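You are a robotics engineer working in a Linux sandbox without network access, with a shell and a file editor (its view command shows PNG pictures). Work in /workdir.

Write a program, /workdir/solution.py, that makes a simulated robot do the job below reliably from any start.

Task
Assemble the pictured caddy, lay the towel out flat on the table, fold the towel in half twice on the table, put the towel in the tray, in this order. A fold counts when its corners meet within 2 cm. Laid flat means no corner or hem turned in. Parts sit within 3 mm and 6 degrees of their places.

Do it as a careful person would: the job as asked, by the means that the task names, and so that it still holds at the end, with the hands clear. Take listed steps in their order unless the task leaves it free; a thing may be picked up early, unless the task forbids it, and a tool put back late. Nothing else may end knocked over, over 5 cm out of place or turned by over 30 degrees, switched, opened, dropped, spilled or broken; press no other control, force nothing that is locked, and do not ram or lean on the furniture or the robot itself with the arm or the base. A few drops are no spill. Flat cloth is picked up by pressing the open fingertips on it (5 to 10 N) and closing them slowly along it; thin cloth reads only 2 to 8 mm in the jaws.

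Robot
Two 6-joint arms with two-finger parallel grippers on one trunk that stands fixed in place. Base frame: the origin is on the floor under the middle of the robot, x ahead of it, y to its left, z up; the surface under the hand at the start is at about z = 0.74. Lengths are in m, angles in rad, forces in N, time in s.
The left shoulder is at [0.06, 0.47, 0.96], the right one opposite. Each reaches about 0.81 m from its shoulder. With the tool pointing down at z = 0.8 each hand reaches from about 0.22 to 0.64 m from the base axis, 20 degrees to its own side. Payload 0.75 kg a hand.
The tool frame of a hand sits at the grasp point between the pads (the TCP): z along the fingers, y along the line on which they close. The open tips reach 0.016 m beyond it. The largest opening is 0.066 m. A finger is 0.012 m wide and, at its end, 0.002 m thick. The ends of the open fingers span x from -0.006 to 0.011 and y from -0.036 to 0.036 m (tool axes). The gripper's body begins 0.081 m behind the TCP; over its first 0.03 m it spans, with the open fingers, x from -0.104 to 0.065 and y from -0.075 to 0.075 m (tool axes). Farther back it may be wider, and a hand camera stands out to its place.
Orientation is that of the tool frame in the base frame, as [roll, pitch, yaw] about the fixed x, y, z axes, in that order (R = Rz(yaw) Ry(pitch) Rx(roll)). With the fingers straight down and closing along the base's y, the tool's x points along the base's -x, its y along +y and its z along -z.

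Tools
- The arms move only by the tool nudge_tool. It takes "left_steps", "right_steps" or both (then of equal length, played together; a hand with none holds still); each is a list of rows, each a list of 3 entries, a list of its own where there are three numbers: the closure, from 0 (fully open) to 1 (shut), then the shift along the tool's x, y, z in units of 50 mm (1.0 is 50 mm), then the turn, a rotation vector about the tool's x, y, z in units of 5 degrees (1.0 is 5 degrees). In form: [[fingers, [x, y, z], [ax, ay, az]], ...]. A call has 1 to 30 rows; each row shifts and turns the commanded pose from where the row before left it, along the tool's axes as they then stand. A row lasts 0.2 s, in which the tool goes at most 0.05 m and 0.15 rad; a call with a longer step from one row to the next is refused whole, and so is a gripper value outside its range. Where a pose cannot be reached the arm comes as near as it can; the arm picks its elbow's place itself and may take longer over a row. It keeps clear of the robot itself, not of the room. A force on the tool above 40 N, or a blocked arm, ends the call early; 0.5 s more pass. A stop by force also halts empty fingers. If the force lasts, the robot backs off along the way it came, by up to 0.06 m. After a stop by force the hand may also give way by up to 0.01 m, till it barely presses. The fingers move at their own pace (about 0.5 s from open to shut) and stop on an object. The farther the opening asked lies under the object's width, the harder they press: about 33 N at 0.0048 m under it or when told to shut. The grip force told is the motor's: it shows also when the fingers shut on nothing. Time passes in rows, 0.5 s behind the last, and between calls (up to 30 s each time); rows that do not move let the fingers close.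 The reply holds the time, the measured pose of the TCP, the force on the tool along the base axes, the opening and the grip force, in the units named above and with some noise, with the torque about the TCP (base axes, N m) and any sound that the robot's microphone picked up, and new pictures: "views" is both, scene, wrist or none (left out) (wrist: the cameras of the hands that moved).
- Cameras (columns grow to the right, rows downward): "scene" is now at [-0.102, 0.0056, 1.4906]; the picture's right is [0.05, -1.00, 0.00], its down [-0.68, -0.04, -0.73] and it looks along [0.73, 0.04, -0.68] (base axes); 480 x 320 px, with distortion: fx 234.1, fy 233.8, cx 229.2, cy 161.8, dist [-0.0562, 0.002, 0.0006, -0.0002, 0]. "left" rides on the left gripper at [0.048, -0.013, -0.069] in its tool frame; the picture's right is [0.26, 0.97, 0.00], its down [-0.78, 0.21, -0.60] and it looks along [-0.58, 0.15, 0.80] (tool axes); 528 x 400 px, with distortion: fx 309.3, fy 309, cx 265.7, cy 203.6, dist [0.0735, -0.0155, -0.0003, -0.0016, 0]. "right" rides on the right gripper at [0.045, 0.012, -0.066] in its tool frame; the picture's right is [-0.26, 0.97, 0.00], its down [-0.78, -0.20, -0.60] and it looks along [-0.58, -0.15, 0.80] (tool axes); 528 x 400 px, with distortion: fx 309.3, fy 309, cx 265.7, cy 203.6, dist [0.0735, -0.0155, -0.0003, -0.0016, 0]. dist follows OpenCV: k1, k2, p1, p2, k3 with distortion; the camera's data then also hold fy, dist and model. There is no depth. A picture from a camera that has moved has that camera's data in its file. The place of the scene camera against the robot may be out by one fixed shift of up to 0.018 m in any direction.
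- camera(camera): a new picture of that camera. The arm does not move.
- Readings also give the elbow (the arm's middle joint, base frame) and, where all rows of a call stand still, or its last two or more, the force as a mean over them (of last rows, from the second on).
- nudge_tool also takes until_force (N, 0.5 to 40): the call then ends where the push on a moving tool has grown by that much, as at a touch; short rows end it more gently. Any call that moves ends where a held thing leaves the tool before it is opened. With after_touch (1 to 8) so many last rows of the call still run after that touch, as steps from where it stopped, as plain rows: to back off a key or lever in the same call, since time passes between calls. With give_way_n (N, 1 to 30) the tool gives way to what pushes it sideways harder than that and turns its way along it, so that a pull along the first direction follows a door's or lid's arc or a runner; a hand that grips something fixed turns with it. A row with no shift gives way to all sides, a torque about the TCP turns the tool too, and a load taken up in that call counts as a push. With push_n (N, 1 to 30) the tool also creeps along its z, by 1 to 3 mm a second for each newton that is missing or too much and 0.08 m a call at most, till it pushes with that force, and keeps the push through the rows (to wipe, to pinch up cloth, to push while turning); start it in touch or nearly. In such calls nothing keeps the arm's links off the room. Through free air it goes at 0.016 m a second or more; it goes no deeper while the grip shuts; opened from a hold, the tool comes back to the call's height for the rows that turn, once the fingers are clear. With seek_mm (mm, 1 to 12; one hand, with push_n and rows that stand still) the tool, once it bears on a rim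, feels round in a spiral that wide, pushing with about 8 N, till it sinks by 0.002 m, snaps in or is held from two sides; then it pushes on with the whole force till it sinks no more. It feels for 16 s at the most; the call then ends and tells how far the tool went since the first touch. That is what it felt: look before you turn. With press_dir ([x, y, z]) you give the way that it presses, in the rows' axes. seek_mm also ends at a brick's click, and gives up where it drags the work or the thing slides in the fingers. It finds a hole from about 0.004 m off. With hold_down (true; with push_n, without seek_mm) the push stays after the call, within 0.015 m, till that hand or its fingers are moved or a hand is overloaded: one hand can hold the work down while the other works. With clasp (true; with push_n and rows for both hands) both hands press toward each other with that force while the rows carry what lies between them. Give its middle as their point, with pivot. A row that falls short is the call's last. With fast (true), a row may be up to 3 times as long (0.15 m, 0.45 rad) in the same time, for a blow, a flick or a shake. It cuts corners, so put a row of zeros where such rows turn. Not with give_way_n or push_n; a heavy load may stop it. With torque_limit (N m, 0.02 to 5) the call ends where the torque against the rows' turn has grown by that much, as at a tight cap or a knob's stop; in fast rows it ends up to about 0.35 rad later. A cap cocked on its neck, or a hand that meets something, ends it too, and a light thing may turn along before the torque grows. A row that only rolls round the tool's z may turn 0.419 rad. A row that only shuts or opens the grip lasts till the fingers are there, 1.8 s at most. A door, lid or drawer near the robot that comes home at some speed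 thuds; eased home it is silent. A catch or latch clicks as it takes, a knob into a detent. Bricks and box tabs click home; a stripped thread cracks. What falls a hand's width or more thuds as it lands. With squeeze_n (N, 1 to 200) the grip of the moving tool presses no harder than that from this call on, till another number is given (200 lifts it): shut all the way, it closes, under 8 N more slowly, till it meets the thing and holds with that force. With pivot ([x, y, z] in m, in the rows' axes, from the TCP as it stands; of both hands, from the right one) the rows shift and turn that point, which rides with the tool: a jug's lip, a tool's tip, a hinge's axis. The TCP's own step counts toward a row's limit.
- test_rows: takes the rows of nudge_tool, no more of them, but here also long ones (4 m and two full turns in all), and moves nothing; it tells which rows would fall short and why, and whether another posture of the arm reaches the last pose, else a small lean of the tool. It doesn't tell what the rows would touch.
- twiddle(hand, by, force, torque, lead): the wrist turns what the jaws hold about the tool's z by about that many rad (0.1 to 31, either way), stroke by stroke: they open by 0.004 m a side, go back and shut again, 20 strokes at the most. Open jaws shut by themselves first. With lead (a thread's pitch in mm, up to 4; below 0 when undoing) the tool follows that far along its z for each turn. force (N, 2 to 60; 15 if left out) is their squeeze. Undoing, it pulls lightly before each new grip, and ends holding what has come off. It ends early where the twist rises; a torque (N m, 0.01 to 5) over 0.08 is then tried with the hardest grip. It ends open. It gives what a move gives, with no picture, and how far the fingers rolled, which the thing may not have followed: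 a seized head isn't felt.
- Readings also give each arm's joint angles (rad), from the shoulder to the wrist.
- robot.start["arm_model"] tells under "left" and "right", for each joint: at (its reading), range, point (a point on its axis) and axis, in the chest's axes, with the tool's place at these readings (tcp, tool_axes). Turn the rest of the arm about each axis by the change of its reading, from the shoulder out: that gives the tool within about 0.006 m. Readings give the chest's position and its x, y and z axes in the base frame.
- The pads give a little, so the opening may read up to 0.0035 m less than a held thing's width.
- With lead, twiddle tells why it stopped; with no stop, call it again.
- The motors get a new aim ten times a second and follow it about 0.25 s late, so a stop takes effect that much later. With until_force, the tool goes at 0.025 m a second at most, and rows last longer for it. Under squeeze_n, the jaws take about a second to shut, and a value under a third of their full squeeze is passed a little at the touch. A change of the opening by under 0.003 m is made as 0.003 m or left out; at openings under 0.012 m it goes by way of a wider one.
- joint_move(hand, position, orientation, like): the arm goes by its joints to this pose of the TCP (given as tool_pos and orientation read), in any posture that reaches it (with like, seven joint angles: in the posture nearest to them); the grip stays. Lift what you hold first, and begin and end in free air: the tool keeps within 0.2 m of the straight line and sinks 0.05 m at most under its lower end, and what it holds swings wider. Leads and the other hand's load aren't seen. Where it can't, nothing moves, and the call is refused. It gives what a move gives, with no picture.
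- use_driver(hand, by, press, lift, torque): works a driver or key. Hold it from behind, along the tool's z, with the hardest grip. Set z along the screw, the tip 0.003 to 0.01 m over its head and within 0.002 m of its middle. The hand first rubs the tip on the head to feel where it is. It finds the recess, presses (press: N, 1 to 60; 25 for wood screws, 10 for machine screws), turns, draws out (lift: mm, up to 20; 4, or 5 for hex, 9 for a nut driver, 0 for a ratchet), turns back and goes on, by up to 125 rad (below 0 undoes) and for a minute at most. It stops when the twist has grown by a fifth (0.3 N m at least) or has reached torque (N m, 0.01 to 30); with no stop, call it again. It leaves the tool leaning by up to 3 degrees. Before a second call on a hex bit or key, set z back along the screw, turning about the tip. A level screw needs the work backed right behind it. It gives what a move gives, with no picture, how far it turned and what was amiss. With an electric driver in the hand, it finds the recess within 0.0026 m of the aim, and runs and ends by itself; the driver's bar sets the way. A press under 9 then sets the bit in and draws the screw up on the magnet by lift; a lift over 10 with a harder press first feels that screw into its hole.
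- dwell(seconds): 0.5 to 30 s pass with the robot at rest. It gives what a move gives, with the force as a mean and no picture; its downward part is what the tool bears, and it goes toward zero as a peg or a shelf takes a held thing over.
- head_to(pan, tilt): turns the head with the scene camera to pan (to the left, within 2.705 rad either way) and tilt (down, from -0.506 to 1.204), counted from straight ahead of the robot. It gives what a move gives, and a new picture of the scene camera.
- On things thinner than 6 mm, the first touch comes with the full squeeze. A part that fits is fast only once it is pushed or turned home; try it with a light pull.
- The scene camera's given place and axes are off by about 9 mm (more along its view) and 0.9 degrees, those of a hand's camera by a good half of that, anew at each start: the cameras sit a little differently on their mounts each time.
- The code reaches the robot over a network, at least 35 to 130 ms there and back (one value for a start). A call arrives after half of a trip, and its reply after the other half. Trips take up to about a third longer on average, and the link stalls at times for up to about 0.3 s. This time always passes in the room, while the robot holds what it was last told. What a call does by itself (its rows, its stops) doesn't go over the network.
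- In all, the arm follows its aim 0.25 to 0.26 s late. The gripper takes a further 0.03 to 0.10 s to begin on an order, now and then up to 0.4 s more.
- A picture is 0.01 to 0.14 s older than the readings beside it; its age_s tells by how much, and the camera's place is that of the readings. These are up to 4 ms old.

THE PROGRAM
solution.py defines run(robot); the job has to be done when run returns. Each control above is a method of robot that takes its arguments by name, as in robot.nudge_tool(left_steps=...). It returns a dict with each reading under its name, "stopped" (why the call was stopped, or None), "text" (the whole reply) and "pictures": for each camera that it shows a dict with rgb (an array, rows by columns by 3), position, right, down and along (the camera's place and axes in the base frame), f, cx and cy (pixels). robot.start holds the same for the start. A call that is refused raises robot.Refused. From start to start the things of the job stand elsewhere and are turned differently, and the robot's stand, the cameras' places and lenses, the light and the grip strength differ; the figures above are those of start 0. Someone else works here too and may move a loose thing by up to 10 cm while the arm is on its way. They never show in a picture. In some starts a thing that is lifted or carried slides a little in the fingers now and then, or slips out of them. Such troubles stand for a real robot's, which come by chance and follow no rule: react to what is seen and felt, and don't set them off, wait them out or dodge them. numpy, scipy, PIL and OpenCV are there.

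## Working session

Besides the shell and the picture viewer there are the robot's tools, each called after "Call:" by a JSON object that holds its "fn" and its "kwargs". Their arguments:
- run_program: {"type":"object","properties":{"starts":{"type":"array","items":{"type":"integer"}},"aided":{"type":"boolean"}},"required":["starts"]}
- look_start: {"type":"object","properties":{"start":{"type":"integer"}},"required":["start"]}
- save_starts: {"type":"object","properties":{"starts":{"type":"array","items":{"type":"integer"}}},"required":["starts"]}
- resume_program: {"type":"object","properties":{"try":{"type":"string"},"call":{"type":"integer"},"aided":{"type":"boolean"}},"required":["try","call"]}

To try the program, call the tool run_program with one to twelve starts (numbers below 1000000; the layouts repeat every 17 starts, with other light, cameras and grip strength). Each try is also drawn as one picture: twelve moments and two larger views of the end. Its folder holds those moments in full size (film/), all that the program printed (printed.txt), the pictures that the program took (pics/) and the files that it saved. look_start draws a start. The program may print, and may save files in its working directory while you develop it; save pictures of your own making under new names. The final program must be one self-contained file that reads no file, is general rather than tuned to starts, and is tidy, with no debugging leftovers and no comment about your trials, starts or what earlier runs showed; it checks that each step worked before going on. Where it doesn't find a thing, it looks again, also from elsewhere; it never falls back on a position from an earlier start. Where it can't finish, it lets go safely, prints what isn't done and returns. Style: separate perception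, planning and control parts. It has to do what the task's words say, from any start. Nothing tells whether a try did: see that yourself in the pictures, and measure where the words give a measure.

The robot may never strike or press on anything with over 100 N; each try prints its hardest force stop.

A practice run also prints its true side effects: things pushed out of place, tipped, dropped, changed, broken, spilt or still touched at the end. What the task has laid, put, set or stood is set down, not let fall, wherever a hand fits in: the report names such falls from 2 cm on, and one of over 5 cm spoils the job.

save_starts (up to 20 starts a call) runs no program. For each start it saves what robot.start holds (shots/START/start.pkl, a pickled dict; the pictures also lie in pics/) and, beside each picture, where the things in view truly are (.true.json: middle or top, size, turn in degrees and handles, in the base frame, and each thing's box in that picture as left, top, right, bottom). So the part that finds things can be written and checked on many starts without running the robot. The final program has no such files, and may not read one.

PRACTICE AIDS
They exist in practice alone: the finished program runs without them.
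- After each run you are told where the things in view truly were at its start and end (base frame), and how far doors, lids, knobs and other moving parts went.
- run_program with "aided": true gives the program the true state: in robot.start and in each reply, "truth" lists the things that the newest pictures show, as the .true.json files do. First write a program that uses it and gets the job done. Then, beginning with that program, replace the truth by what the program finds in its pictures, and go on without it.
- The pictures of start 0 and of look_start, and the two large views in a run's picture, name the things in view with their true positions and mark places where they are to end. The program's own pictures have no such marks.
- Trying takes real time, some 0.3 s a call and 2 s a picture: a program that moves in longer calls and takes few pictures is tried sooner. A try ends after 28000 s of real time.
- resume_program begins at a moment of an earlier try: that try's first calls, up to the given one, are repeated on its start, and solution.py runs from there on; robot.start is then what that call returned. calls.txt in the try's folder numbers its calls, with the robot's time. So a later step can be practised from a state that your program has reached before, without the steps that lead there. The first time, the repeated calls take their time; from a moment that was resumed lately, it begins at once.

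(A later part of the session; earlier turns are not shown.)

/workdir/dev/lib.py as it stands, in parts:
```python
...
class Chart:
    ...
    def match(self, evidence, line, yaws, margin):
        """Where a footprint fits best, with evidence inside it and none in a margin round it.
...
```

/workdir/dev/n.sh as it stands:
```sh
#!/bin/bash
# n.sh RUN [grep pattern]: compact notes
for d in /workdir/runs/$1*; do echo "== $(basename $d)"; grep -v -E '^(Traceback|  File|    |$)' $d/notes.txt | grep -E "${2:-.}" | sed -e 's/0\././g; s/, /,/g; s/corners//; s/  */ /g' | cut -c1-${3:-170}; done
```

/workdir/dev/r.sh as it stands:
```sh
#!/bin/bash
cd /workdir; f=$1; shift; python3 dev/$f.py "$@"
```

```bash
cd /workdir; cat dev/t52.py; for s in 13 22; do echo == $s; grep -v -E '^(Traceback|  File|    |$)|stop #' runs/050_start$s/notes.txt | sed -e 's/0\././g; s/, /,/g; s/corners//; s/  */ /g' | cut -c1-150; done
```

```text
# t52.py RUN[,RUN..] pattern [scale] [cols]: scene pictures at the notes that match a pattern, with the true corners
from d import *
import re,glob
ims=[]; sc=float(sys.argv[3]) if len(sys.argv)>3 else 1
for run in [d.split('/')[-1] for r in sys.argv[1].split(',') for d in sorted(glob.glob(f'/workdir/runs/{r}' if '_' in r else f'/workdir/runs/{r}_*'))]:
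    L=readlog(run)
    for line in open(f'/workdir/runs/{run}/notes.txt'):
        m=re.search(r'# (\d+)',line)
        if not m or not re.search(sys.argv[2],line): continue
        i=next(i for i in range(int(m[1]),-1,-1) if 'scene' in L[i][2].get('pictures',{})); p=L[i][2]['pictures']['scene']
        x0,y0=20,70; im=cv2.resize(np.ascontiguousarray(p['rgb'][y0:y0+170,x0:x0+260,::-1]),None,fx=sc,fy=sc,interpolation=cv2.INTER_CUBIC)
        t=[t for t in L[i][2].get('truth',[]) if t['name']=='towel']
        for k,c in enumerate(t[0]['own_corners'] if t else []):
            d=np.array(c)-p['position']; u=np.array([d@p['right'],d@p['down']])/(d@p['along']); u*=1-.056*u@u
            cv2.putText(im,str(k),tuple(((u*p['f']+[p['cx']-x0,p['cy']-y0])*sc+[-3,4]).astype(int)),0,.35,(255,0,0))
        cv2.putText(im,f'{run.split("start")[1]} #{i} {line.split()[0][:6]}',(2,11),0,.4,(0,255,255)); ims.append(im)
tile(ims,int(sys.argv[4]) if len(sys.argv)>4 else 6)
== 13
variant False Bite(opening=.03,outer=.005,tilt=.0,sweep=.0,thinnest=.001)
survey # 5 t 8 [[488,221,18],[384,200,4],[417,341,36],[572,446,1]] open .25 top .813
 sheet [300,195,213,98] yaw -19 flaw 31 blunt [1,11,3,5] ang [126,67,132,111] area .26
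 free [574,450] 99 1.2
 pinch # 16 l [30,5] at [552,447] ax 7 lean 0 w .0019 c 3 [5,-4,-11] []
trail # 21 t 54 [[481,42,1],[266,63,1],[558,133,54],[590,105,359]] open .21 top 1.116
 tail [23,69] dist 317 angle 100
 pinch # 28 r [30,5] at [285,53] ax 152 lean 0 w .0021 c 1 [-3,5,-9] []
diagonal # 31 t 78 [[376,57,1],[519,-54,84],[317,316,1],[530,416,81]] open .46 top .849
 left peak on top # 31 True
 peak [318,317] 94
 pinch # 41 l [30,5] at [339,311] ax -21 lean 0 w .0 c 2 [-29,2,-16] []
 pinch # 47 l [30,5] at [331,309] ax -24 lean 0 w .0 c 2 [-30,2,-17] []
 pinch # 53 l [40,12] at [329,302] ax -22 lean 0 w .0026 c 2 [-12,-8,-15] []
 hang [416,421] [-4.0,1.0,-3.0]
MOVE turn 416
TRAY MOVED [ .462 -.2175 .74 ] [ .4748 -.2185 .74 ]
survey # 63 t 146 [[283,-15,1],[482,-2,5],[474,431,2],[312,437,22]] open .78 top .762
 sheet [471,268,477,238] yaw -3 flaw 26 blunt [8,5,2,6] ang [129,87,97,90] area .83
 hem 448 wav 3 [134,87] False area .83
 hem 448 wav 3 [134,87] False area .83
 pinch # 72 l [30,5] at [331,444] ax -5 lean 0 w .0026 c 3 [-1,-8,8] []
 pinch # 73 r [30,5] at [302,1] ax 175 lean 0 w .0 c 0 [-21,-3,-9] []
 before wipe # 74 t 167 [[277,-7,1],[472,1,5],[469,440,3],[329,436,25]] open .75 top .771
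 tips [[297,-4,10]]
 pinch # 83 r [30,5] at [295,10] ax 173 lean 0 w .0019 c 0 [-3,-13,-1] []
 hang [432,441] [-1.0,-1.0,-.0]
MOVE turn 432
survey # 91 t 203 [[483,-21,2],[301,2,1],[333,469,1],[476,420,23]] open .73 top .763
 sheet [481,244,482,233] yaw -2 flaw 14 blunt [5,3,5,5] ang [92,100,92,84] area .78
 hem 470 wav 6 [93,100] True area .78
 hem 470 wav 6 [93,100] True area .78
 pinch # 102 l [30,5] at [353,456] ax -5 lean 0 w .0 c 2 [-24,9,-16] []
 pinch # 103 r [30,5] at [322,17] ax 175 lean 0 w .0 c 1 [-28,-7,-12] []
 before wipe # 104 t 223 [[472,-18,2],[292,7,1],[329,467,1],[475,422,23]] open .73 top .763
 tips [[354,458,17],[319,13,13]]
 pinch # 117 l [30,5] at [346,456] ax -6 lean 0 w .0019 c 2 [-14,8,-11] []
 pinch # 118 r [30,5] at [302,24] ax 174 lean 0 w .0 c 1 [-27,-6,-7] []
 before wipe # 119 t 248 [[456,-13,2],[277,14,2],[331,462,3],[463,425,23]] open .7 top .763
 tips [[304,20,9]]
 pinch # 129 r [40,12] at [306,33] ax 173 lean 0 w .0024 c 1 [-18,-18,-9] []
 hang [424,427] [-4.0,.0,-4.0]
 before wipe # 136 t 283 [[591,-39,11],[293,-16,1],[302,432,1],[592,409,1]] open .92 top .759
 tips [[319,430,7],[311,1,3]]
MOVE fling 424
survey # 140 t 299 [[574,-41,11],[254,-14,2],[273,445,5],[574,407,1]] open .97 top .756
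 sheet [472,336,462,319] yaw -3 flaw 19 blunt [7,5,6,6] ang [87,94,86,147] area 1.02
 hem 469 wav 4 [87,94] True area 1.02
 hem 469 wav 4 [87,94] True area 1.02
MOVE slide right [12,0]
TRAY MOVED [ .4742 -.2184 .74 ] [ .462 -.2175 .74 ]
survey # 149 t 321 [[574,-41,11],[270,-20,3],[273,445,5],[574,407,1]] open .97 top .757
 hem 470 wav 4 [85,90] True area 1.01
 pinch # 155 l [30,5] at [295,433] ax -1 lean 0 w .0022 c 2 [-1,14,-1] []
 pinch # 156 r [30,5] at [288,6] ax 179 lean 0 w .0027 c 1 [-23,10,-6] []
 hang [432,437] [4.0,-2.0,3.0]
 before wipe # 162 t 349 [[617,-27,12],[313,0,0],[313,447,4],[589,418,1]] open .94 top .765
 tips [[314,434,5],[316,-1,9]]
MOVE fling 432
survey # 166 t 365 [[598,-31,12],[295,0,1],[271,444,3],[572,417,1]] open .99 top .757
 sheet [485,302,468,317] yaw 3 flaw 34 blunt [8,7,5,11] ang [87,141,89,154] area 1.03
 hem 459 wav 19 [88,147] False area 1.03
 hem 459 wav 19 [88,147] False area 1.03
 pinch # 175 l [30,5] at [291,432] ax 4 lean 0 w .0027 c 2 [-2,9,-2] []
 pinch # 176 r [30,5] at [319,-9] ax -176 lean 0 w .0 c 1 [-14,20,-14] []
 before wipe # 177 t 386 [[594,-26,11],[303,8,1],[288,441,13],[558,419,1]] open .96 top .768
 tips [[316,-12,15]]
 pinch # 188 r [30,5] at [316,-9] ax -176 lean 0 w .0027 c 1 [7,21,-1] []
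 hang [432,441] [-2.0,-.0,-.0]
MOVE turn 432
survey # 196 t 426 [[367,-62,1],[509,29,2],[486,444,1],[333,388,19]] open .7 top .772
 sheet [481,216,450,231] yaw 2 flaw 32 blunt [6,5,8,4] ang [131,87,134,89] area .74
 hem 482 wav 16 [130,87] False area .74
 hem 482 wav 16 [130,87] False area .74
 pinch # 203 l [30,5] at [341,396] ax 6 lean 0 w .0018 c 3 [0,-8,7] []
 pinch # 204 r [30,5] at [382,-42] ax -174 lean 0 w .0019 c 0 [0,-12,-1] []
 hang [430,435] [-4.0,1.0,-3.0]
MOVE turn 430
survey # 213 t 468 [[501,-28,3],[329,9,1],[288,441,1],[488,432,16]] open .81 top .759
 hem 480 wav 12 [76,130] False area .87
 free [287,456] 77 .8
 pinch # 226 l [30,5] at [299,436] ax 131 lean 0 w .0 c 2 [0,8,-14] []
 pinch # 234 l [30,5] at [297,435] ax 135 lean 0 w .0021 c 2 [10,-13,-17] []
trail # 239 t 531 [[309,48,6],[480,71,15],[579,87,338],[630,73,93]] open .21 top 1.109
 tail [65,44] dist 284 angle 90
 pinch # 245 r [30,5] at [322,35] ax -171 lean 0 w .0013 c 0 [-3,15,16] []
diagonal # 248 t 553 [[520,-46,110],[376,88,1],[530,406,59],[391,286,1]] open .41 top .85
 peak [389,331] 110
 pinch # 258 l [30,5] at [401,316] ax -25 lean 0 w .0022 c 3 [-30,-30,-16] []
 hang [403,405] [-3.0,1.0,-1.0]
MOVE turn 403
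survey # 268 t 591 [[542,-4,24],[458,240,1],[411,521,7],[480,394,3]] open .37 top .771
 hem 459 wav 41 [69,159] False area .36
 free [542,0] 66 1.0
 pinch # 282 l [30,5] at [535,7] ax 9 lean 37 w .0013 c 0 [1,-10,17] []
trail # 287 t 648 [[579,97,370],[603,110,104],[382,71,1],[451,85,6]] open .15 top 1.11
 tail [118,152] dist 222 angle 102
 pinch # 294 r [30,5] at [383,140] ax 171 lean 37 w .0008 c 2 [-5,-65,-4] []
 pinch # 301 r [30,5] at [383,126] ax -178 lean 37 w .0002 c 2 [-6,-59,-5] []
 pinch # 307 r [40,12] at [400,113] ax -166 lean 43 w .0035 c 2 [-18,-54,-5] []
RETRY # 309 a move ended early: stopped in row 9 (right hand): the force on the tool passed its limit at 40 N (the readings are from after the stop); 
<run_path>.Stopped: a move ended early: stopped in row 9 (right hand): the force on the tool passed its limit at 40 N (the readings are from after the
During handling of the above exception,another exception occurred:
RuntimeError: time limit
wall 2703 cpu 23
== 22
variant True Bite(opening=.03,outer=.005,tilt=.0,sweep=.0,thinnest=.001)
survey # 5 t 8 [[540,150,4],[432,129,33],[520,178,57],[566,416,1]] open .23 top .81
 free [554,417] 64 2.2
 pinch # 16 l [30,5] at [554,400] ax 51 lean 0 w .0019 c 3 [6,-7,-1] []
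trail # 21 t 56 [[522,99,1],[329,-40,1],[563,67,52],[632,50,364]] open .22 top 1.114
 tail [35,25] dist 319 angle 83
 pinch # 27 r [30,5] at [346,-34] ax -163 lean 0 w .0019 c 1 [-3,-1,-7] []
diagonal # 30 t 78 [[343,16,2],[575,-103,90],[401,213,1],[573,364,90]] open .48 top .85
 left peak on top # 30 False
 peak [342,17] 89
 pinch # 40 r [30,5] at [364,18] ax -166 lean 3 w .0 c 0 [-22,-1,-8] []
 pinch # 47 r [30,5] at [361,17] ax -163 lean 3 w .0 c 0 [-32,-10,-12] []
 pinch # 54 r [40,12] at [357,17] ax -157 lean 0 w .0027 c 0 [1,-2,-11] []
 hang [432,440] [-1.0,-1.0,-4.0]
MOVE turn 432
survey # 63 t 150 [[514,-42,2],[387,-81,18],[367,385,1],[556,385,18]] open .71 top .768
 sheet [477,233,482,238] yaw 1 flaw 12 blunt [6,6,5,4] ang [89,131,95,85] area .73
 hem 466 wav 5 [89,131] False area .73
 hem 466 wav 5 [89,131] False area .73
 pinch # 73 l [30,5] at [387,369] ax 1 lean 0 w .0 c 2 [-24,10,-13] []
 pinch # 74 r [30,5] at [402,-73] ax -179 lean 0 w .0 c 1 [-27,7,-5] []
 before wipe # 75 t 172 [[505,-44,2],[372,-70,7],[359,380,1],[545,382,18]] open .69 top .768
 tips [[383,370,14],[399,-76,12]]
 pinch # 85 l [30,5] at [378,367] ax 3 lean 0 w .0022 c 2 [-2,12,-2] []
 pinch # 86 r [30,5] at [387,-67] ax -177 lean 0 w .0024 c 1 [-9,-2,-8] []
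 hang [432,441] [4.0,-2.0,2.0]
MOVE turn 432
survey # 95 t 217 [[384,-79,1],[526,-54,2],[525,397,3],[368,385,13]] open .72 top .758
 sheet [477,232,483,249] yaw 2 flaw 13 blunt [7,5,6,5] ang [102,93,85,80] area .77
 hem 467 wav 3 [102,93] True area .77
 hem 467 wav 3 [102,93] True area .77
 pinch # 105 l [30,5] at [382,376] ax 3 lean 0 w .0011 c 3 [-16,10,-1] []
 pinch # 106 r [30,5] at [399,-64] ax -177 lean 0 w .0 c 0 [-22,-4,-11] []
 before wipe # 107 t 234 [[376,-71,1],[514,-51,2],[518,401,3],[365,386,14]] open .69 top .768
 tips [[398,-67,12]]
 pinch # 117 r [30,5] at [390,-48] ax -179 lean 0 w .0019 c 0 [0,-18,1] []
 hang [424,429] [-9.0,3.0,-7.0]
 before wipe # 124 t 269 [[364,-63,4],[664,-69,16],[662,388,4],[371,386,1]] open .9 top .775
 tips [[360,381,5],[363,-45,4]]
MOVE fling 424
survey # 128 t 280 [[322,-61,1],[647,-79,16],[661,388,5],[367,389,1]] open .93 top .771
 sheet [447,337,473,293] yaw -3 flaw 18 blunt [6,5,5,4] ang [152,97,90,95] area .97
 hem 446 wav 13 [152,97] False area .97
 hem 446 wav 13 [152,97] False area .97
 pinch # 137 l [30,5] at [378,366] ax -6 lean 0 w .0 c 3 [-9,19,-14] []
 pinch # 138 r [30,5] at [337,-43] ax 174 lean 0 w .0024 c 0 [0,-12,3] []
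 before wipe # 139 t 297 [[334,-60,13],[633,-86,16],[659,383,12],[363,385,1]] open .93 top .77
 tips [[372,366,15]]
 pinch # 149 l [30,5] at [368,385] ax -5 lean 0 w .0027 c 3 [-11,-3,-5] []
 hang [424,427] [-7.0,1.0,-7.0]
MOVE turn 424
survey # 159 t 341 [[529,-61,2],[401,-50,1],[377,416,1],[517,388,8]] open .69 top .759
 sheet [475,231,485,241] yaw 1 flaw 19 blunt [4,6,1,8] ang [99,83,96,74] area .73
 hem 467 wav 24 [99,83] False area .73
 hem 467 wav 24 [99,83] False area .73
 pinch # 168 l [30,5] at [395,401] ax 0 lean 0 w .0 c 2 [-30,11,-14] []
 pinch # 169 r [30,5] at [399,-32] ax 180 lean 0 w .0024 c 1 [1,-8,9] []
 before wipe # 170 t 364 [[512,-62,2],[399,-45,19],[363,412,1],[506,390,10]] open .69 top .774
 tips [[393,401,15]]
 pinch # 180 l [30,5] at [384,400] ax 1 lean 0 w .0 c 2 [-19,10,-13] []
 before wipe # 181 t 379 [[516,-59,2],[399,-46,20],[358,412,1],[496,393,10]] open .68 top .775
 tips [[377,402,14]]
 pinch # 191 l [40,12] at [386,395] ax 2 lean 0 w .0027 c 2 [-2,19,-3] []
 hang [424,428] [-6.0,3.0,-4.0]
MOVE turn 424
survey # 201 t 423 [[409,-54,1],[555,-49,36],[547,398,16],[389,403,8]] open .65 top .789
 sheet [479,202,465,206] yaw 2 flaw 34 blunt [6,7,3,3] ang [110,81,94,90] area .69
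 hem 456 wav 13 [110,81] True area .69
 free [394,-55] 92 .8
 pinch # 212 l [30,5] at [411,-41] ax 36 lean 14 w .0019 c 0 [-2,-7,-9] []
RETRY # 213 a move ended early: stopped in row 1 (left hand): the held thing left the tool; the commanded pose is now the measured one <- lay_flat tak
survey # 220 t 469 [[407,-50,1],[573,-69,24],[583,399,9],[387,396,9]] open .68 top .77
 hem 462 wav 15 [110,90] True area .7
 hem 462 wav 15 [110,90] True area .7
 pinch # 226 l [30,5] at [401,381] ax 0 lean 0 w .0024 c 3 [-14,9,12] []
 pinch # 227 r [30,5] at [396,-45] ax -180 lean 0 w .0022 c 0 [12,3,-3] []
 hang [424,426] [-6.0,2.0,-5.0]
 before wipe # 234 t 503 [[385,-46,1],[647,-63,19],[663,411,4],[351,391,17]] open .95 top .759
 tips [[361,381,5],[368,-46,2]]
MOVE fling 424
survey # 238 t 518 [[366,-49,1],[629,-68,19],[648,406,5],[319,392,15]] open .96 top .76
 sheet [470,285,477,320] yaw 1 flaw 26 blunt [7,3,7,5] ang [94,96,87,90] area .98
 hem 464 wav 11 [92,96] True area .98
 hem 464 wav 11 [92,96] True area .98
 pinch # 244 l [30,5] at [339,384] ax 1 lean 0 w .0024 c 3 [-8,9,-6] []
 pinch # 245 r [30,5] at [356,-42] ax -179 lean 0 w .0024 c 0 [0,1,-9] []
 hang [424,426] [-6.0,3.0,-5.0]
 before wipe # 252 t 547 [[364,-47,1],[632,-76,20],[667,397,3],[356,391,1]] open .93 top .77
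 tips [[364,381,8],[372,-46,8]]
MOVE fling 424
survey # 256 t 558 [[342,-54,1],[607,-78,20],[649,393,4],[320,393,9]] open .95 top .761
 sheet [472,289,476,307] yaw -2 flaw 24 blunt [11,5,7,4] ang [72,95,88,91] area .97
 hem 470 wav 12 [68,95] True area .97
 hem 470 wav 12 [68,95] True area .97
 pinch # 262 l [30,5] at [344,385] ax -3 lean 0 w .0024 c 3 [-11,5,-8] []
 pinch # 263 r [30,5] at [339,-45] ax 177 lean 0 w .0024 c 0 [1,3,-7] []
 hang [424,424] [-6.0,2.0,-5.0]
MOVE turn 424
survey # 273 t 595 [[542,-52,3],[381,-62,1],[373,412,1],[507,396,6]] open .69 top .759
 sheet [477,232,475,241] yaw 1 flaw 13 blunt [4,5,5,7] ang [91,93,92,76] area .74
 hem 474 wav 5 [91,94] True area .74
 hem 474 wav 5 [91,94] True area .74
 pinch # 282 l [30,5] at [391,396] ax 1 lean 0 w .0 c 2 [-28,6,-14] []
 pinch # 283 r [30,5] at [396,-37] ax -179 lean 0 w .0016 c 1 [-18,-7,4] []
 before wipe # 284 t 616 [[540,-55,3],[379,-48,16],[362,402,1],[500,394,7]] open .67 top .767
 tips [[390,396,15]]
 pinch # 292 l [30,5] at [382,387] ax 2 lean 0 w .0022 c 2 [-1,12,-2] []
 hang [432,437] [-4.0,.0,-4.0]
RETRY # 298 a move ended early: stopped in row 8 (right hand): the held thing left the tool; the commanded pose is now the measured one <- lay_flat fl
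survey # 306 t 657 [[702,-39,12],[378,-62,1],[367,403,1],[679,411,16]] open .93 top .771
 sheet [473,326,465,318] yaw 3 flaw 15 blunt [4,5,7,8] ang [102,91,104,65] area .98
FLAT # 306 t 657 {} .93
 sheet [473,326,465,318] yaw 3 flaw 15 blunt [4,5,7,8] ang [102,91,104,65] area .98
 hem 467 wav 7 [102,91] True area .98
 pinch # 316 l [30,5] at [385,392] ax 2 lean 0 w .0022 c 2 [-2,10,-2] []
 pinch # 317 r [30,5] at [394,-45] ax -178 lean 0 w .0 c 1 [-21,-14,-9] []
 before wipe # 318 t 675 [[695,-42,13],[370,-62,1],[383,403,14],[681,411,15]] open .94 top .77
 tips [[391,-49,10]]
 pinch # 329 r [30,5] at [385,-49] ax -179 lean 0 w .0019 c 1 [-13,-7,-11] []
 far # 336 [[490,411],[503,-63]] guess [[492,410],[496,-64]] true [[497,-63],[361,-55],[370,402],[487,400]]
 before wipe # 338 t 704 [[502,-64,12],[449,-52,9],[455,404,6],[489,400,17]] open .5 top .775
 tips [[457,393,7],[467,-44,11]]
survey # 342 t 715 [[500,-66,9],[474,-59,21],[461,407,6],[510,396,19]] open .5 top .761
 sheet [487,157,472,158] yaw 0 flaw 14 blunt [5,4,4,8] ang [93,100,92,60] area .51
DONE fold_sheet # 342 t 715 {'10': [27,29],'32': [50,52]} .5
RuntimeError: time limit
wall 2704 cpu 32
```

```bash
cd /workdir; dev/r.sh t52 050 'survey.*open 0\.9' 1.25 5; grep -h -A1 'survey.*open 0\.9' runs/050_*/notes.txt | grep -v '^--' | sed -e 's/0\././g; s/, /,/g; s/  */ /g' | cut -c1-130
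```

```text
survey # 140 t 299 [[574,-41,11],[254,-14,2],[273,445,5],[574,407,1]] open .97 top .756
 sheet [472,336,462,319] yaw -3 flaw 19 blunt [7,5,6,6] ang [87,94,86,147] area 1.02
survey # 149 t 321 [[574,-41,11],[270,-20,3],[273,445,5],[574,407,1]] open .97 top .757
 hem 470 wav 4 [85,90] True area 1.01
survey # 166 t 365 [[598,-31,12],[295,0,1],[271,444,3],[572,417,1]] open .99 top .757
 sheet [485,302,468,317] yaw 3 flaw 34 blunt [8,7,5,11] ang [87,141,89,154] area 1.03
survey # 276 t 688 [[279,-118,1],[583,-96,17],[596,361,6],[274,330,11]] open .98 top .757
 sheet [468,326,478,316] yaw -2 flaw 13 blunt [4,4,8,4] ang [119,99,99,95] area .99
survey # 292 t 690 [[327,-80,4],[634,-63,23],[655,398,3],[325,372,10]] open .98 top .763
 sheet [464,332,475,314] yaw -1 flaw 11 blunt [7,8,4,4] ang [87,78,121,88] area 1.01
survey # 311 t 739 [[324,-71,2],[634,-59,23],[662,401,3],[331,387,1]] open .98 top .763
 sheet [466,334,477,325] yaw -1 flaw 17 blunt [15,3,4,4] ang [59,94,119,93] area 1.01
survey # 127 t 287 [[550,-59,1],[258,-16,1],[280,445,1],[598,410,5]] open .97 top .758
 sheet [450,315,474,325] yaw -5 flaw 24 blunt [4,2,5,4] ang [99,136,95,100] area 1.01
survey # 136 t 310 [[559,-60,1],[273,-47,1],[262,423,1],[590,411,5]] open .96 top .761
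 hem 464 wav 4 [98,128] False area 1.0
survey # 149 t 342 [[284,101,1],[587,112,23],[599,574,1],[268,560,7]] open .98 top .763
 sheet [473,307,477,323] yaw 2 flaw 18 blunt [5,4,5,4] ang [95,79,110,94] area 1.02
survey # 168 t 388 [[293,104,1],[587,118,22],[592,581,1],[263,562,7]] open .97 top .762
 sheet [471,295,478,325] yaw 4 flaw 27 blunt [8,4,6,1] ang [84,93,108,94] area 1.01
survey # 128 t 280 [[322,-61,1],[647,-79,16],[661,388,5],[367,389,1]] open .93 top .771
 sheet [447,337,473,293] yaw -3 flaw 18 blunt [6,5,5,4] ang [152,97,90,95] area .97
survey # 238 t 518 [[366,-49,1],[629,-68,19],[648,406,5],[319,392,15]] open .96 top .76
 sheet [470,285,477,320] yaw 1 flaw 26 blunt [7,3,7,5] ang [94,96,87,90] area .98
survey # 256 t 558 [[342,-54,1],[607,-78,20],[649,393,4],[320,393,9]] open .95 top .761
 sheet [472,289,476,307] yaw -2 flaw 24 blunt [11,5,7,4] ang [72,95,88,91] area .97
survey # 306 t 657 [[702,-39,12],[378,-62,1],[367,403,1],[679,411,16]] open .93 top .771
 sheet [473,326,465,318] yaw 3 flaw 15 blunt [4,5,7,8] ang [102,91,104,65] area .98
survey # 273 t 627 [[346,485,1],[658,457,19],[646,-5,1],[341,37,1]] open .98 top .759
 sheet [447,320,476,321] yaw -2 flaw 22 blunt [5,6,7,5] ang [84,139,88,96] area 1.0
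```

View /workdir/view/a.png

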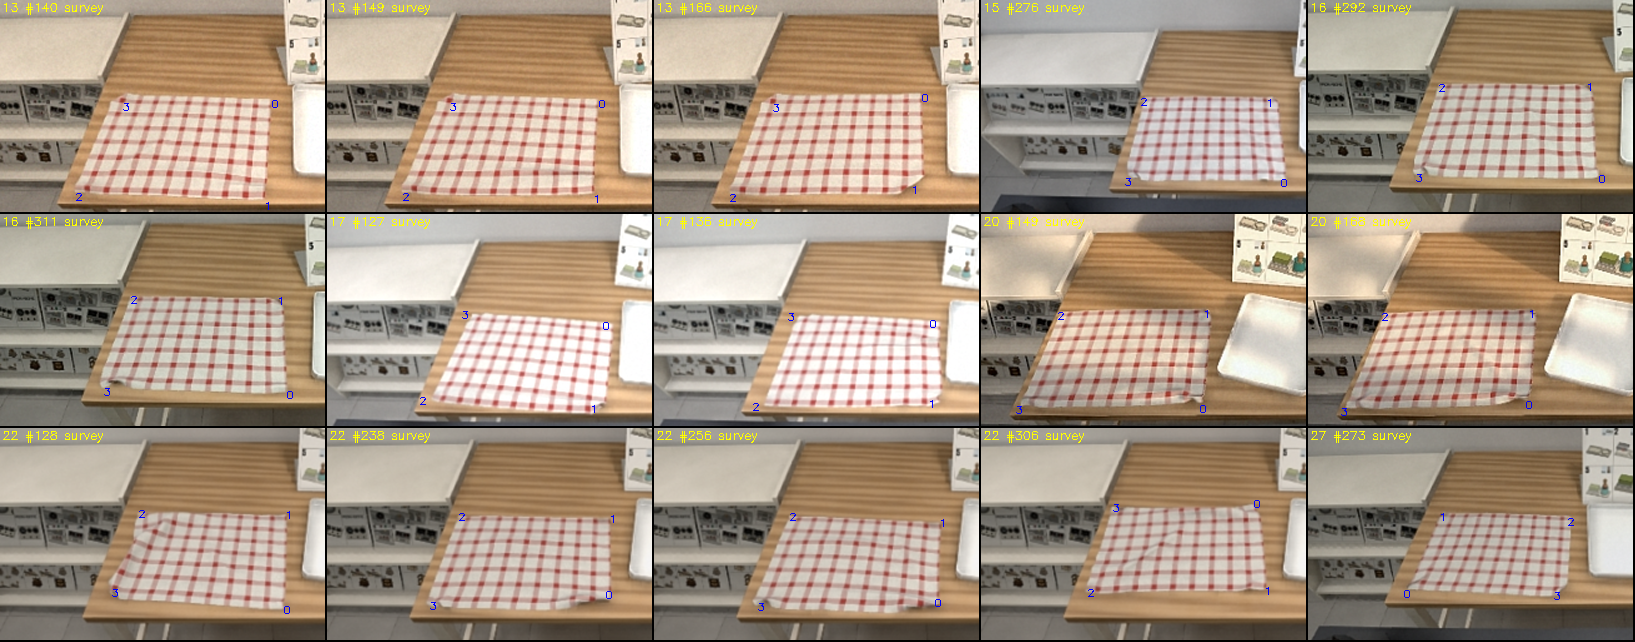

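```bash
cd /workdir; cat > dev/t71.py <<'E'
import re,glob,collections,sys
S=collections.defaultdict(list)
for d in sorted(glob.glob(f'/workdir/runs/{sys.argv[1]}_*')):
    ctx=''
    for l in open(d+'/notes.txt'):
        w=l.split()
        if not w: continue
        if w[0] in('hem','free','tail','peak','sheet'): ctx=w[0] if w[0]!='sheet' else ctx
        if m:=re.match(r'\s*pinch # (\d+) (\w) \[(.*?)\] at .* ax (\S+) lean (\d+) w (\S+) c (\d) \[(.*?)\]',l):
            S[ctx,m[3],m[2]].append((d.split('start')[1]+':'+m[1],float(m[6]),int(m[5]),m[8]))
for k,v in sorted(S.items()):
    print(k,len(v),'ok',sum(x[1]>.001 for x in v),'miss:',' '.join(x[0] for x in v if x[1]<=.001)[:200])
E
python3 dev/t71.py 050; cat dev/t62.py; cat dev/t67.py; ls dev/exp; cat dev/exp/p2.py
```

```text
('free', '30, 5', 'l') 77 ok 43 miss: 12:164 12:170 13:226 14:215 14:223 14:265 15:139 15:168 15:176 16:85 17:259 17:268 18:20 18:105 18:267 18:311 20:203 20:210 20:292 24:192 24:199 24:264 24:270 25:179 25:187 25:244 25:251 27:53 27:61 2
('free', '40, 12', 'l') 13 ok 11 miss: 27:69 27:174
('hem', '30, 5', 'l') 65 ok 41 miss: 12:91 12:101 13:102 14:76 14:112 14:127 14:316 15:239 16:259 16:272 17:106 17:192 20:75 20:103 20:113 22:73 22:137 22:168 22:180 22:282 24:75 24:87 24:118 27:249
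('hem', '30, 5', 'r') 59 ok 44 miss: 12:130 13:73 13:103 13:118 13:176 14:77 14:156 17:193 17:229 22:74 22:106 22:317 24:119 24:151 24:162
('hem', '40, 12', 'l') 8 ok 8 miss: 
('hem', '40, 12', 'r') 2 ok 1 miss: 24:171
('peak', '30, 5', 'l') 24 ok 6 miss: 12:43 12:49 13:41 13:47 14:43 14:50 16:131 18:56 18:63 18:228 18:237 20:43 20:50 24:42 24:50 24:301 24:307 25:46
('peak', '30, 5', 'r') 8 ok 2 miss: 16:44 16:51 17:70 17:77 22:40 22:47
('peak', '40, 12', 'l') 8 ok 8 miss: 
('peak', '40, 12', 'r') 3 ok 2 miss: 16:60
('tail', '30, 5', 'r') 43 ok 26 miss: 12:188 12:246 12:252 13:294 13:301 15:108 15:212 16:172 16:181 17:289 17:299 18:123 18:129 20:260 24:219 24:225 25:270
('tail', '40, 12', 'l') 1 ok 1 miss: 
('tail', '40, 12', 'r') 6 ok 4 miss: 17:308 24:231
# t62.py RUN pattern: the hand picture that follows each matching note
from d import *
import re
ims=[]; sc=float(sys.argv[3]) if len(sys.argv)>3 else .7
for run in [d.split('/')[-1] for r in sys.argv[1].split(',') for d in sorted(glob.glob(f'/workdir/runs/{r}' if '_' in r else f'/workdir/runs/{r}_*'))]:
    L=readlog(run)
    for line in open(f'/workdir/runs/{run}/notes.txt'):
        m=re.search(r'# (\d+)',line)
        if not m or not re.search(sys.argv[2],line): continue
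        i=next((i for i in range(int(m[1]),len(L)) if L[i][0]=='nudge_tool' and L[i][2].get('pictures')),None)
        if i is None: continue
        for p in L[i][2]['pictures'].values():
            im=cv2.resize(flip(p['rgb'][...,::-1]),None,fx=sc,fy=sc,interpolation=cv2.INTER_AREA); cv2.putText(im,f'{run.split("start")[1]} #{i} {line.split()[0][:6]}',(2,11),0,.4,(0,255,255)); ims.append(im)
tile(ims,int(sys.argv[4]) if len(sys.argv)>4 else 4)
# t67.py RUN:from:to ... all pictures between calls
from d import *
ims=[]
for a in sys.argv[1:]:
    run,i0,i1=a.split(':')[:3]; only=(a.split(':')+['slr'])[3]; L=readlog(run)
    for i in range(int(i0),min(int(i1)+1,len(L))):
        for c,p in L[i][2].get('pictures',{}).items():
            if c[0] not in only: continue
            im=p['rgb'][...,::-1]; im=cv2.resize(np.ascontiguousarray(im[60:260,20:300]),None,fx=1.4,fy=1.4,interpolation=cv2.INTER_CUBIC) if c=='scene' else cv2.resize(flip(im),None,fx=.72,fy=.72,interpolation=cv2.INTER_AREA)
            cv2.putText(im,f'{run.split("start")[1]} #{i} {c}',(2,11),0,.4,(0,255,255)); ims.append(im)
tile(ims,4)
c1.py
c2.py
cal0.py
cal1.py
e1.py
e2.py
p1.py
p2.py
p3.py
t1.py
t2.py
t3.py
t4.py
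t5.py
t6.py
w1.py
w2.py
w3.py
w4.py
w5.py
w5a.py
w6.py
w7.py
w8.py
@guarded
def run(robot):
    global OFF_CLOTH
    rig,w=setup(robot); F=Folding(w); L,R=F.arms; lane=F.lane
    o=F.survey(); 
    for k,(op,tilt,off) in enumerate(((.03,.03,.006),(.018,.05,.005),(.03,.25,.006),(.045,.02,.006))):
        OPENINGS[1],TILTS[1],OFF_CLOTH=op,tilt,off
        spots={L:lane.at(.055,.28+.045*k),R:lane.at(.055,.04+.045*k)}; os_=dict.fromkeys(F.arms,o)
        g=lambda a:F.edge_pinch(a,os_[a],spots[a][:2],lane.yaw,.3,1,like=OUTWARD[a is R])
        os_.update(zip(F.arms,F.look_closely({a:g(a) for a in F.arms}))); P={a:g(a) for a in F.arms}
        pinch(rig,P,op); L.look(); R.look(); note('V',k,op,tilt,L.width,R.width)
        shift_hands(rig,F.arms,-.008*UP,.05); release(rig,F.arms); F.look_closely(P)
        rig.grip(F.arms,OPENING,1)
```

```bash
cd /workdir; dev/r.sh t67 050_start22:66:73:lr 050_start22:128:137:lr 050_start13:34:53:l
```

```text
(no output)
```

View /workdir/view/a.png

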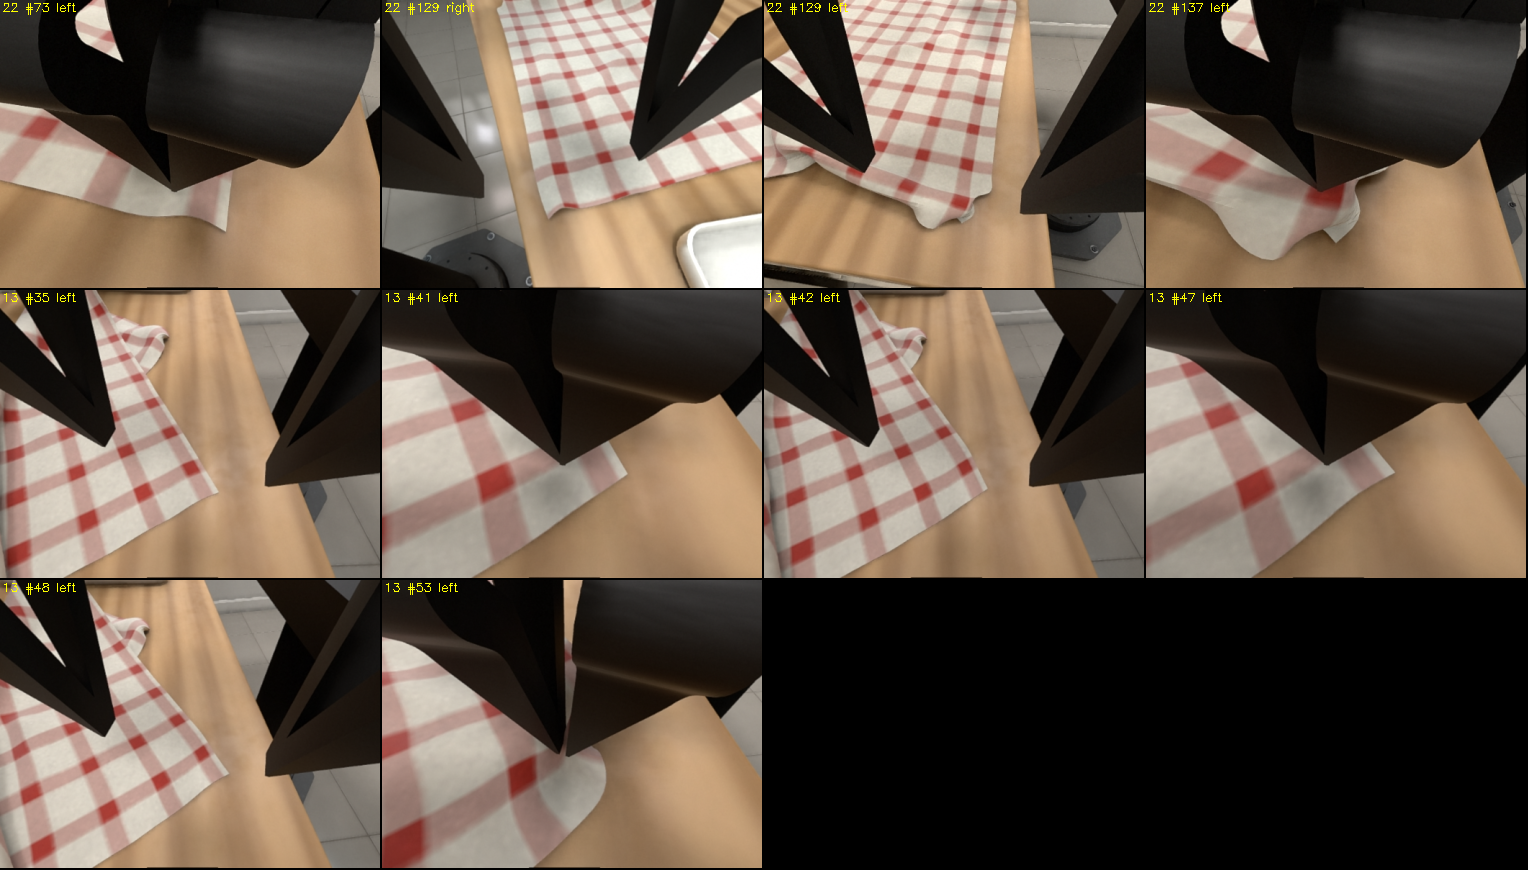

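```bash
cd /workdir; cat dev/exp/p3.py; dev/n.sh 049 . 150 | head -70; grep -h "pinch #" runs/048_start23/notes.txt | head -3; grep -n "def edge_pinch" -A22 dev/src_0400/54_towel.py; grep -n "BITES" -B1 -A3 dev/src_0400/*.py | head -60
```

```text
@guarded
def run(robot):
    LIMIT[1]=420
    rig,w=setup(robot); S=Spreading(w); L=S.left; VAR={'A':(.03,-.006,.03),'B':(.03,.005,0),'C':(.022,.005,0)}
    for trial in range(6):
        name='BCABCBCBC'[(trial+w.number)%9] ; op,off,tilt=VAR[name]; BITES[1]=Bite(op,tilt,0,.001)
        o=S.survey(); c=truec(); k=3; mid=o.contour.mean(0)
        tip=o.tip_toward(bearing(c[k,:2]-mid),c[k],.04)
        def grasp(o,tip):
            if trial%2==0: axis=tip.inward; inner=tip.inside(.024)
            else: axis=tip.inward+np.pi/2-tip.angle/2; inner=tip.place+.017*heading(axis)[:2]+.017*heading(axis-np.pi/2)[:2]
            return pinch_pose(L.model,[(cost,o.border(inner,way)+(off+op/2)*heading(way)[:2],way) for cost,way in swerves(axis,.3)],TABLE+.0005,tilt),axis
        try:
            o,=S.look_closely({L:grasp(o,tip)[0]}); tip=o.tip_toward(tip.inward+np.pi,tip.place,.05); T,axis=grasp(o,tip)
            pinch(rig,{L:T}); wd=L.width
            shift_hands(rig,[L],.02*UP-.012*heading(axis)); shift_hands(rig,[L],(TABLE+.005-L.tips[2])*UP); tips=L.tips
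            _so(rig,[L],-heading(axis)); rig.look(); d=truec()[k]-point(tips,TABLE)
            note('RESULT',name,trial%2,'z0',mm(c[k,2]-TABLE),'lean',round(np.degrees(np.arccos(min(1,-T[2,2])))),'w',wd,'after',mm([-d@heading(axis),d@heading(axis+np.pi/2),d[2]]))
        except Failure as f: note('RESULT',name,'fail',f); S.let_go()
== 049_start17
survey # 5 t 8 [[549,221,1],[430,112,12],[527,190,57],[529,413,1]] open .25 top .818
 pinch # 11 l 1 at [536,409] ax 70 lean 0 w .0019 c 3 [-6,-2,-13] []
RESULT C 0 z0 1 lean 0 w .0019 after [13,-2,1]
survey # 19 t 33 [[549,222,1],[430,112,12],[531,197,53],[538,429,1]] open .27 top .819
 pinch # 25 l 1 at [529,422] ax 127 lean 0 w .002 c 3 [16,25,2] []
RESULT B 1 z0 1 lean 0 w .002 after [32,30,1]
survey # 33 t 63 [[549,222,1],[431,111,12],[539,221,20],[524,472,1]] open .28 top .819
 pinch # 39 l 1 at [540,450] ax 51 lean 0 w .0015 c 3 [-10,29,-16] []
RESULT C 0 z0 1 lean 0 w .0015 after [26,-25,0]
survey # 47 t 88 [[549,222,1],[431,110,12],[538,227,16],[541,489,0]] open .29 top .819
RuntimeError: time limit
wall 421 cpu 3
== 049_start18
survey # 5 t 8 [[541,239,5],[423,238,1],[559,284,41],[675,395,1]] open .25 top .801
 pinch # 12 l 1 at [652,412] ax 36 lean 11 w .0022 c 3 [31,0,-9] []
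RESULT B 0 z0 1 lean 11 w .0022 after [33,32,1]
survey # 20 t 34 [[540,240,8],[423,238,1],[561,285,41],[703,414,1]] open .28 top .801
 stop # 25 stopped in row 3 (left hand): the held thing left the tool; the comman
 pinch # 30 l 1 at [687,413] ax 56 lean 20 w .0 c 3 [19,5,-11] []
RESULT C 1 z0 1 lean 20 w .0 after [1,12,1]
survey # 38 t 63 [[540,240,8],[423,238,1],[561,285,41],[706,417,1]] open .28 top .801
RESULT A fail a place on the towel is out of reach
survey # 43 t 75 [[540,240,8],[423,238,1],[561,285,41],[706,417,1]] open .28 top .801
 pinch # 51 l 1 at [687,411] ax 57 lean 20 w .0022 c 3 [14,9,-1] []
RESULT B 1 z0 1 lean 20 w .0022 after [28,20,1]
survey # 59 t 102 [[540,240,8],[423,238,1],[565,290,37],[717,437,1]] open .3 top .801
RESULT C fail a place on the towel is out of reach
survey # 63 t 107 [[540,240,8],[423,238,1],[565,290,37],[717,437,1]] open .3 top .801
RuntimeError: time limit
wall 426 cpu 3
== 049_start19
survey # 5 t 8 [[557,187,9],[469,136,2],[562,246,29],[565,444,1]] open .24 top .814
 stop # 9 stopped in row 3 (left hand): the held thing left the tool; the comman
 pinch # 14 l 1 at [554,433] ax 51 lean 0 w .0 c 3 [29,6,-8] []
RESULT C 0 z0 1 lean 0 w .0 after [10,21,1]
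survey # 22 t 34 [[558,187,10],[469,136,2],[563,251,27],[578,440,1]] open .25 top .814
 stop # 27 stopped in row 5 (left hand): the held thing left the tool; the comman
 pinch # 31 l 1 at [561,433] ax 84 lean 2 w .0015 c 3 [20,0,22] []
RESULT A 1 z0 1 lean 2 w .0015 after [19,21,1]
survey # 39 t 66 [[558,187,10],[469,136,2],[563,252,27],[579,460,1]] open .26 top .814
 pinch # 46 l 1 at [569,442] ax 57 lean 0 w .0022 c 3 [6,2,-7] []
RESULT B 0 z0 1 lean 0 w .0022 after [24,6,1]
survey # 54 t 92 [[557,187,10],[469,136,2],[563,260,25],[587,470,1]] open .28 top .814
RuntimeError: time limit
wall 426 cpu 3
== 049_start20
survey # 5 t 7 [[580,322,2],[458,253,29],[499,312,69],[584,549,1]] open .24 top .819
 pinch # 13 l 1 at [580,542] ax 54 lean 2 w .0018 c 3 [2,-2,4] []
RESULT A 0 z0 1 lean 2 w .0018 after [16,2,9]
survey # 21 t 35 [[580,322,1],[458,253,29],[503,316,64],[594,563,9]] open .26 top .82
 pinch # 28 l 1 at [586,545] ax 102 lean 0 w .0022 c 3 [11,20,-1] []
RESULT B 1 z0 9 lean 0 w .0022 after [45,18,15]
survey # 36 t 67 [[580,321,1],[458,249,26],[519,327,54],[590,606,15]] open .28 top .819
 pinch # 43 l 1 at [597,567] ax 52 lean 0 w .0015 c 3 [10,36,11] []
RuntimeError: time limit
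wall 425 cpu 2
== 049_start21
survey # 5 t 8 [[550,311,1],[407,309,1],[430,451,1],[633,516,1]] open .3 top .794
 pinch # 12 l 1 at [613,511] ax 19 lean 0 w .0018 c 3 [8,0,-6] []
RESULT B 0 z0 1 lean 0 w .0018 after [34,-3,1]
survey # 20 t 33 [[550,311,1],[407,309,1],[430,451,1],[649,531,1]] open .33 top .794
 stop # 24 stopped in row 3 (left hand): the held thing left the tool; the comman
 pinch # 29 l 1 at [625,524] ax 63 lean 0 w .0 c 3 [34,2,-6] []
RESULT C 1 z0 1 lean 0 w .0 after [5,28,1]
survey # 37 t 61 [[550,311,1],[407,309,1],[429,444,1],[651,529,1]] open .33 top .794
 pinch # 44 l 1 at [632,521] ax 28 lean 0 w .0021 c 3 [5,1,-7] []
RESULT B 0 z0 1 lean 0 w .0021 after [27,-3,1]
survey # 52 t 92 [[550,311,1],[407,309,1],[415,436,1],[664,542,1]] open .36 top .794
RuntimeError: time limit
  pinch # 40 l 1 at [611, 395] ax 4 lean 5 w 0.0018 c 3 [-1, -4, 1] []
  pinch # 51 r 1 at [370, -19] ax -134 lean 5 w 0.0018 c 1 [0, -2, 15] []
  pinch # 64 r 1 at [289, 85] ax -167 lean 10 w 0.0 c 0 [0, 8, 3] []
50:    def edge_pinch(self, arm, outline, inner, axis, widest, layers=1, **limits):
51-        """The pose that has the outer finger on the table beside the cloth, for a line through `inner`."""
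52-        options, bite = [], BITES[layers]
53-        for cost, way in swerves(axis, widest):
54-            fingers = outline.border(inner, way) + np.outer([-OFF_CLOTH, bite.opening - OFF_CLOTH], heading(way)[:2])
55-            if self.place.bare(fingers, 0.018).all():
56-                options.append((cost, fingers.mean(0), way))
57-        return pinch_pose(arm.model, options, TABLE + 0.0005 * layers, bite.tilt, bite.sweep, **limits)
58-
59-    def tip_pinch(self, arm, tip, outline):
60-        return self.edge_pinch(arm, outline, tip.inside(0.024), tip.inward, 1.5)
61-
62-    def can_take(self, arm, tip, outline):
63-        with contextlib.suppress(Failure):
64-            return self.tip_pinch(arm, tip, outline) is not None
65-        return False
66-
67-    def take_tip(self, arm, tip, outline):
68-        """Pinches up a tip of the towel."""
69-        for _ in range(3):
70-            outline, = self.look_closely({arm: self.tip_pinch(arm, tip, outline)})
71-            tip = outline.tip_toward(tip.inward + np.pi, tip.place, 0.05)
72-            pinch(self.rig, {arm: self.tip_pinch(arm, tip, outline)})
dev/src_0400/42_cloth.py-10-Bite = collections.namedtuple("Bite", "opening tilt sweep thinnest")
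dev/src_0400/42_cloth.py:11:BITES = {1: Bite(0.03, 0.04, 0.0, 0.001), 2: Bite(0.032, 0.1, 0.024, 0.001), 4: Bite(0.04, 0.16, 0.028, 0.0035)}
dev/src_0400/42_cloth.py-12-
dev/src_0400/42_cloth.py-13-
dev/src_0400/42_cloth.py-14-def press_down(rig, poses, opening, force=PINCH_FORCE):
--
dev/src_0400/42_cloth.py-44-    and eases off. Cloth that slides on the fingers meanwhile ends a call, which is then taken up again."""
dev/src_0400/42_cloth.py:45:    opening, _, sweep, _ = BITES[layers]
dev/src_0400/42_cloth.py-46-    press_down(rig, poses, opening)
dev/src_0400/42_cloth.py-47-    presses = {arm: arm.press for arm in poses}
dev/src_0400/42_cloth.py-48-    for _ in range(4 if sweep else 0):
--
dev/src_0400/54_towel.py-51-        """The pose that has the outer finger on the table beside the cloth, for a line through `inner`."""
dev/src_0400/54_towel.py:52:        options, bite = [], BITES[layers]
dev/src_0400/54_towel.py-53-        for cost, way in swerves(axis, widest):
dev/src_0400/54_towel.py-54-            fingers = outline.border(inner, way) + np.outer([-OFF_CLOTH, bite.opening - OFF_CLOTH], heading(way)[:2])
dev/src_0400/54_towel.py-55-            if self.place.bare(fingers, 0.018).all():
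--
dev/src_0400/54_towel.py-95-            pinch(self.rig, {arm: grasp(arm) for arm in arms}, layers)
dev/src_0400/54_towel.py:96:            if missed := [arm for arm in self.arms if arm.width < BITES[layers].thinnest]:
dev/src_0400/54_towel.py-97-                smooth_out(self.rig, missed, -heading(yaw))
dev/src_0400/54_towel.py-98-            else:
dev/src_0400/54_towel.py-99-                return np.array(list(corners.values()))
```

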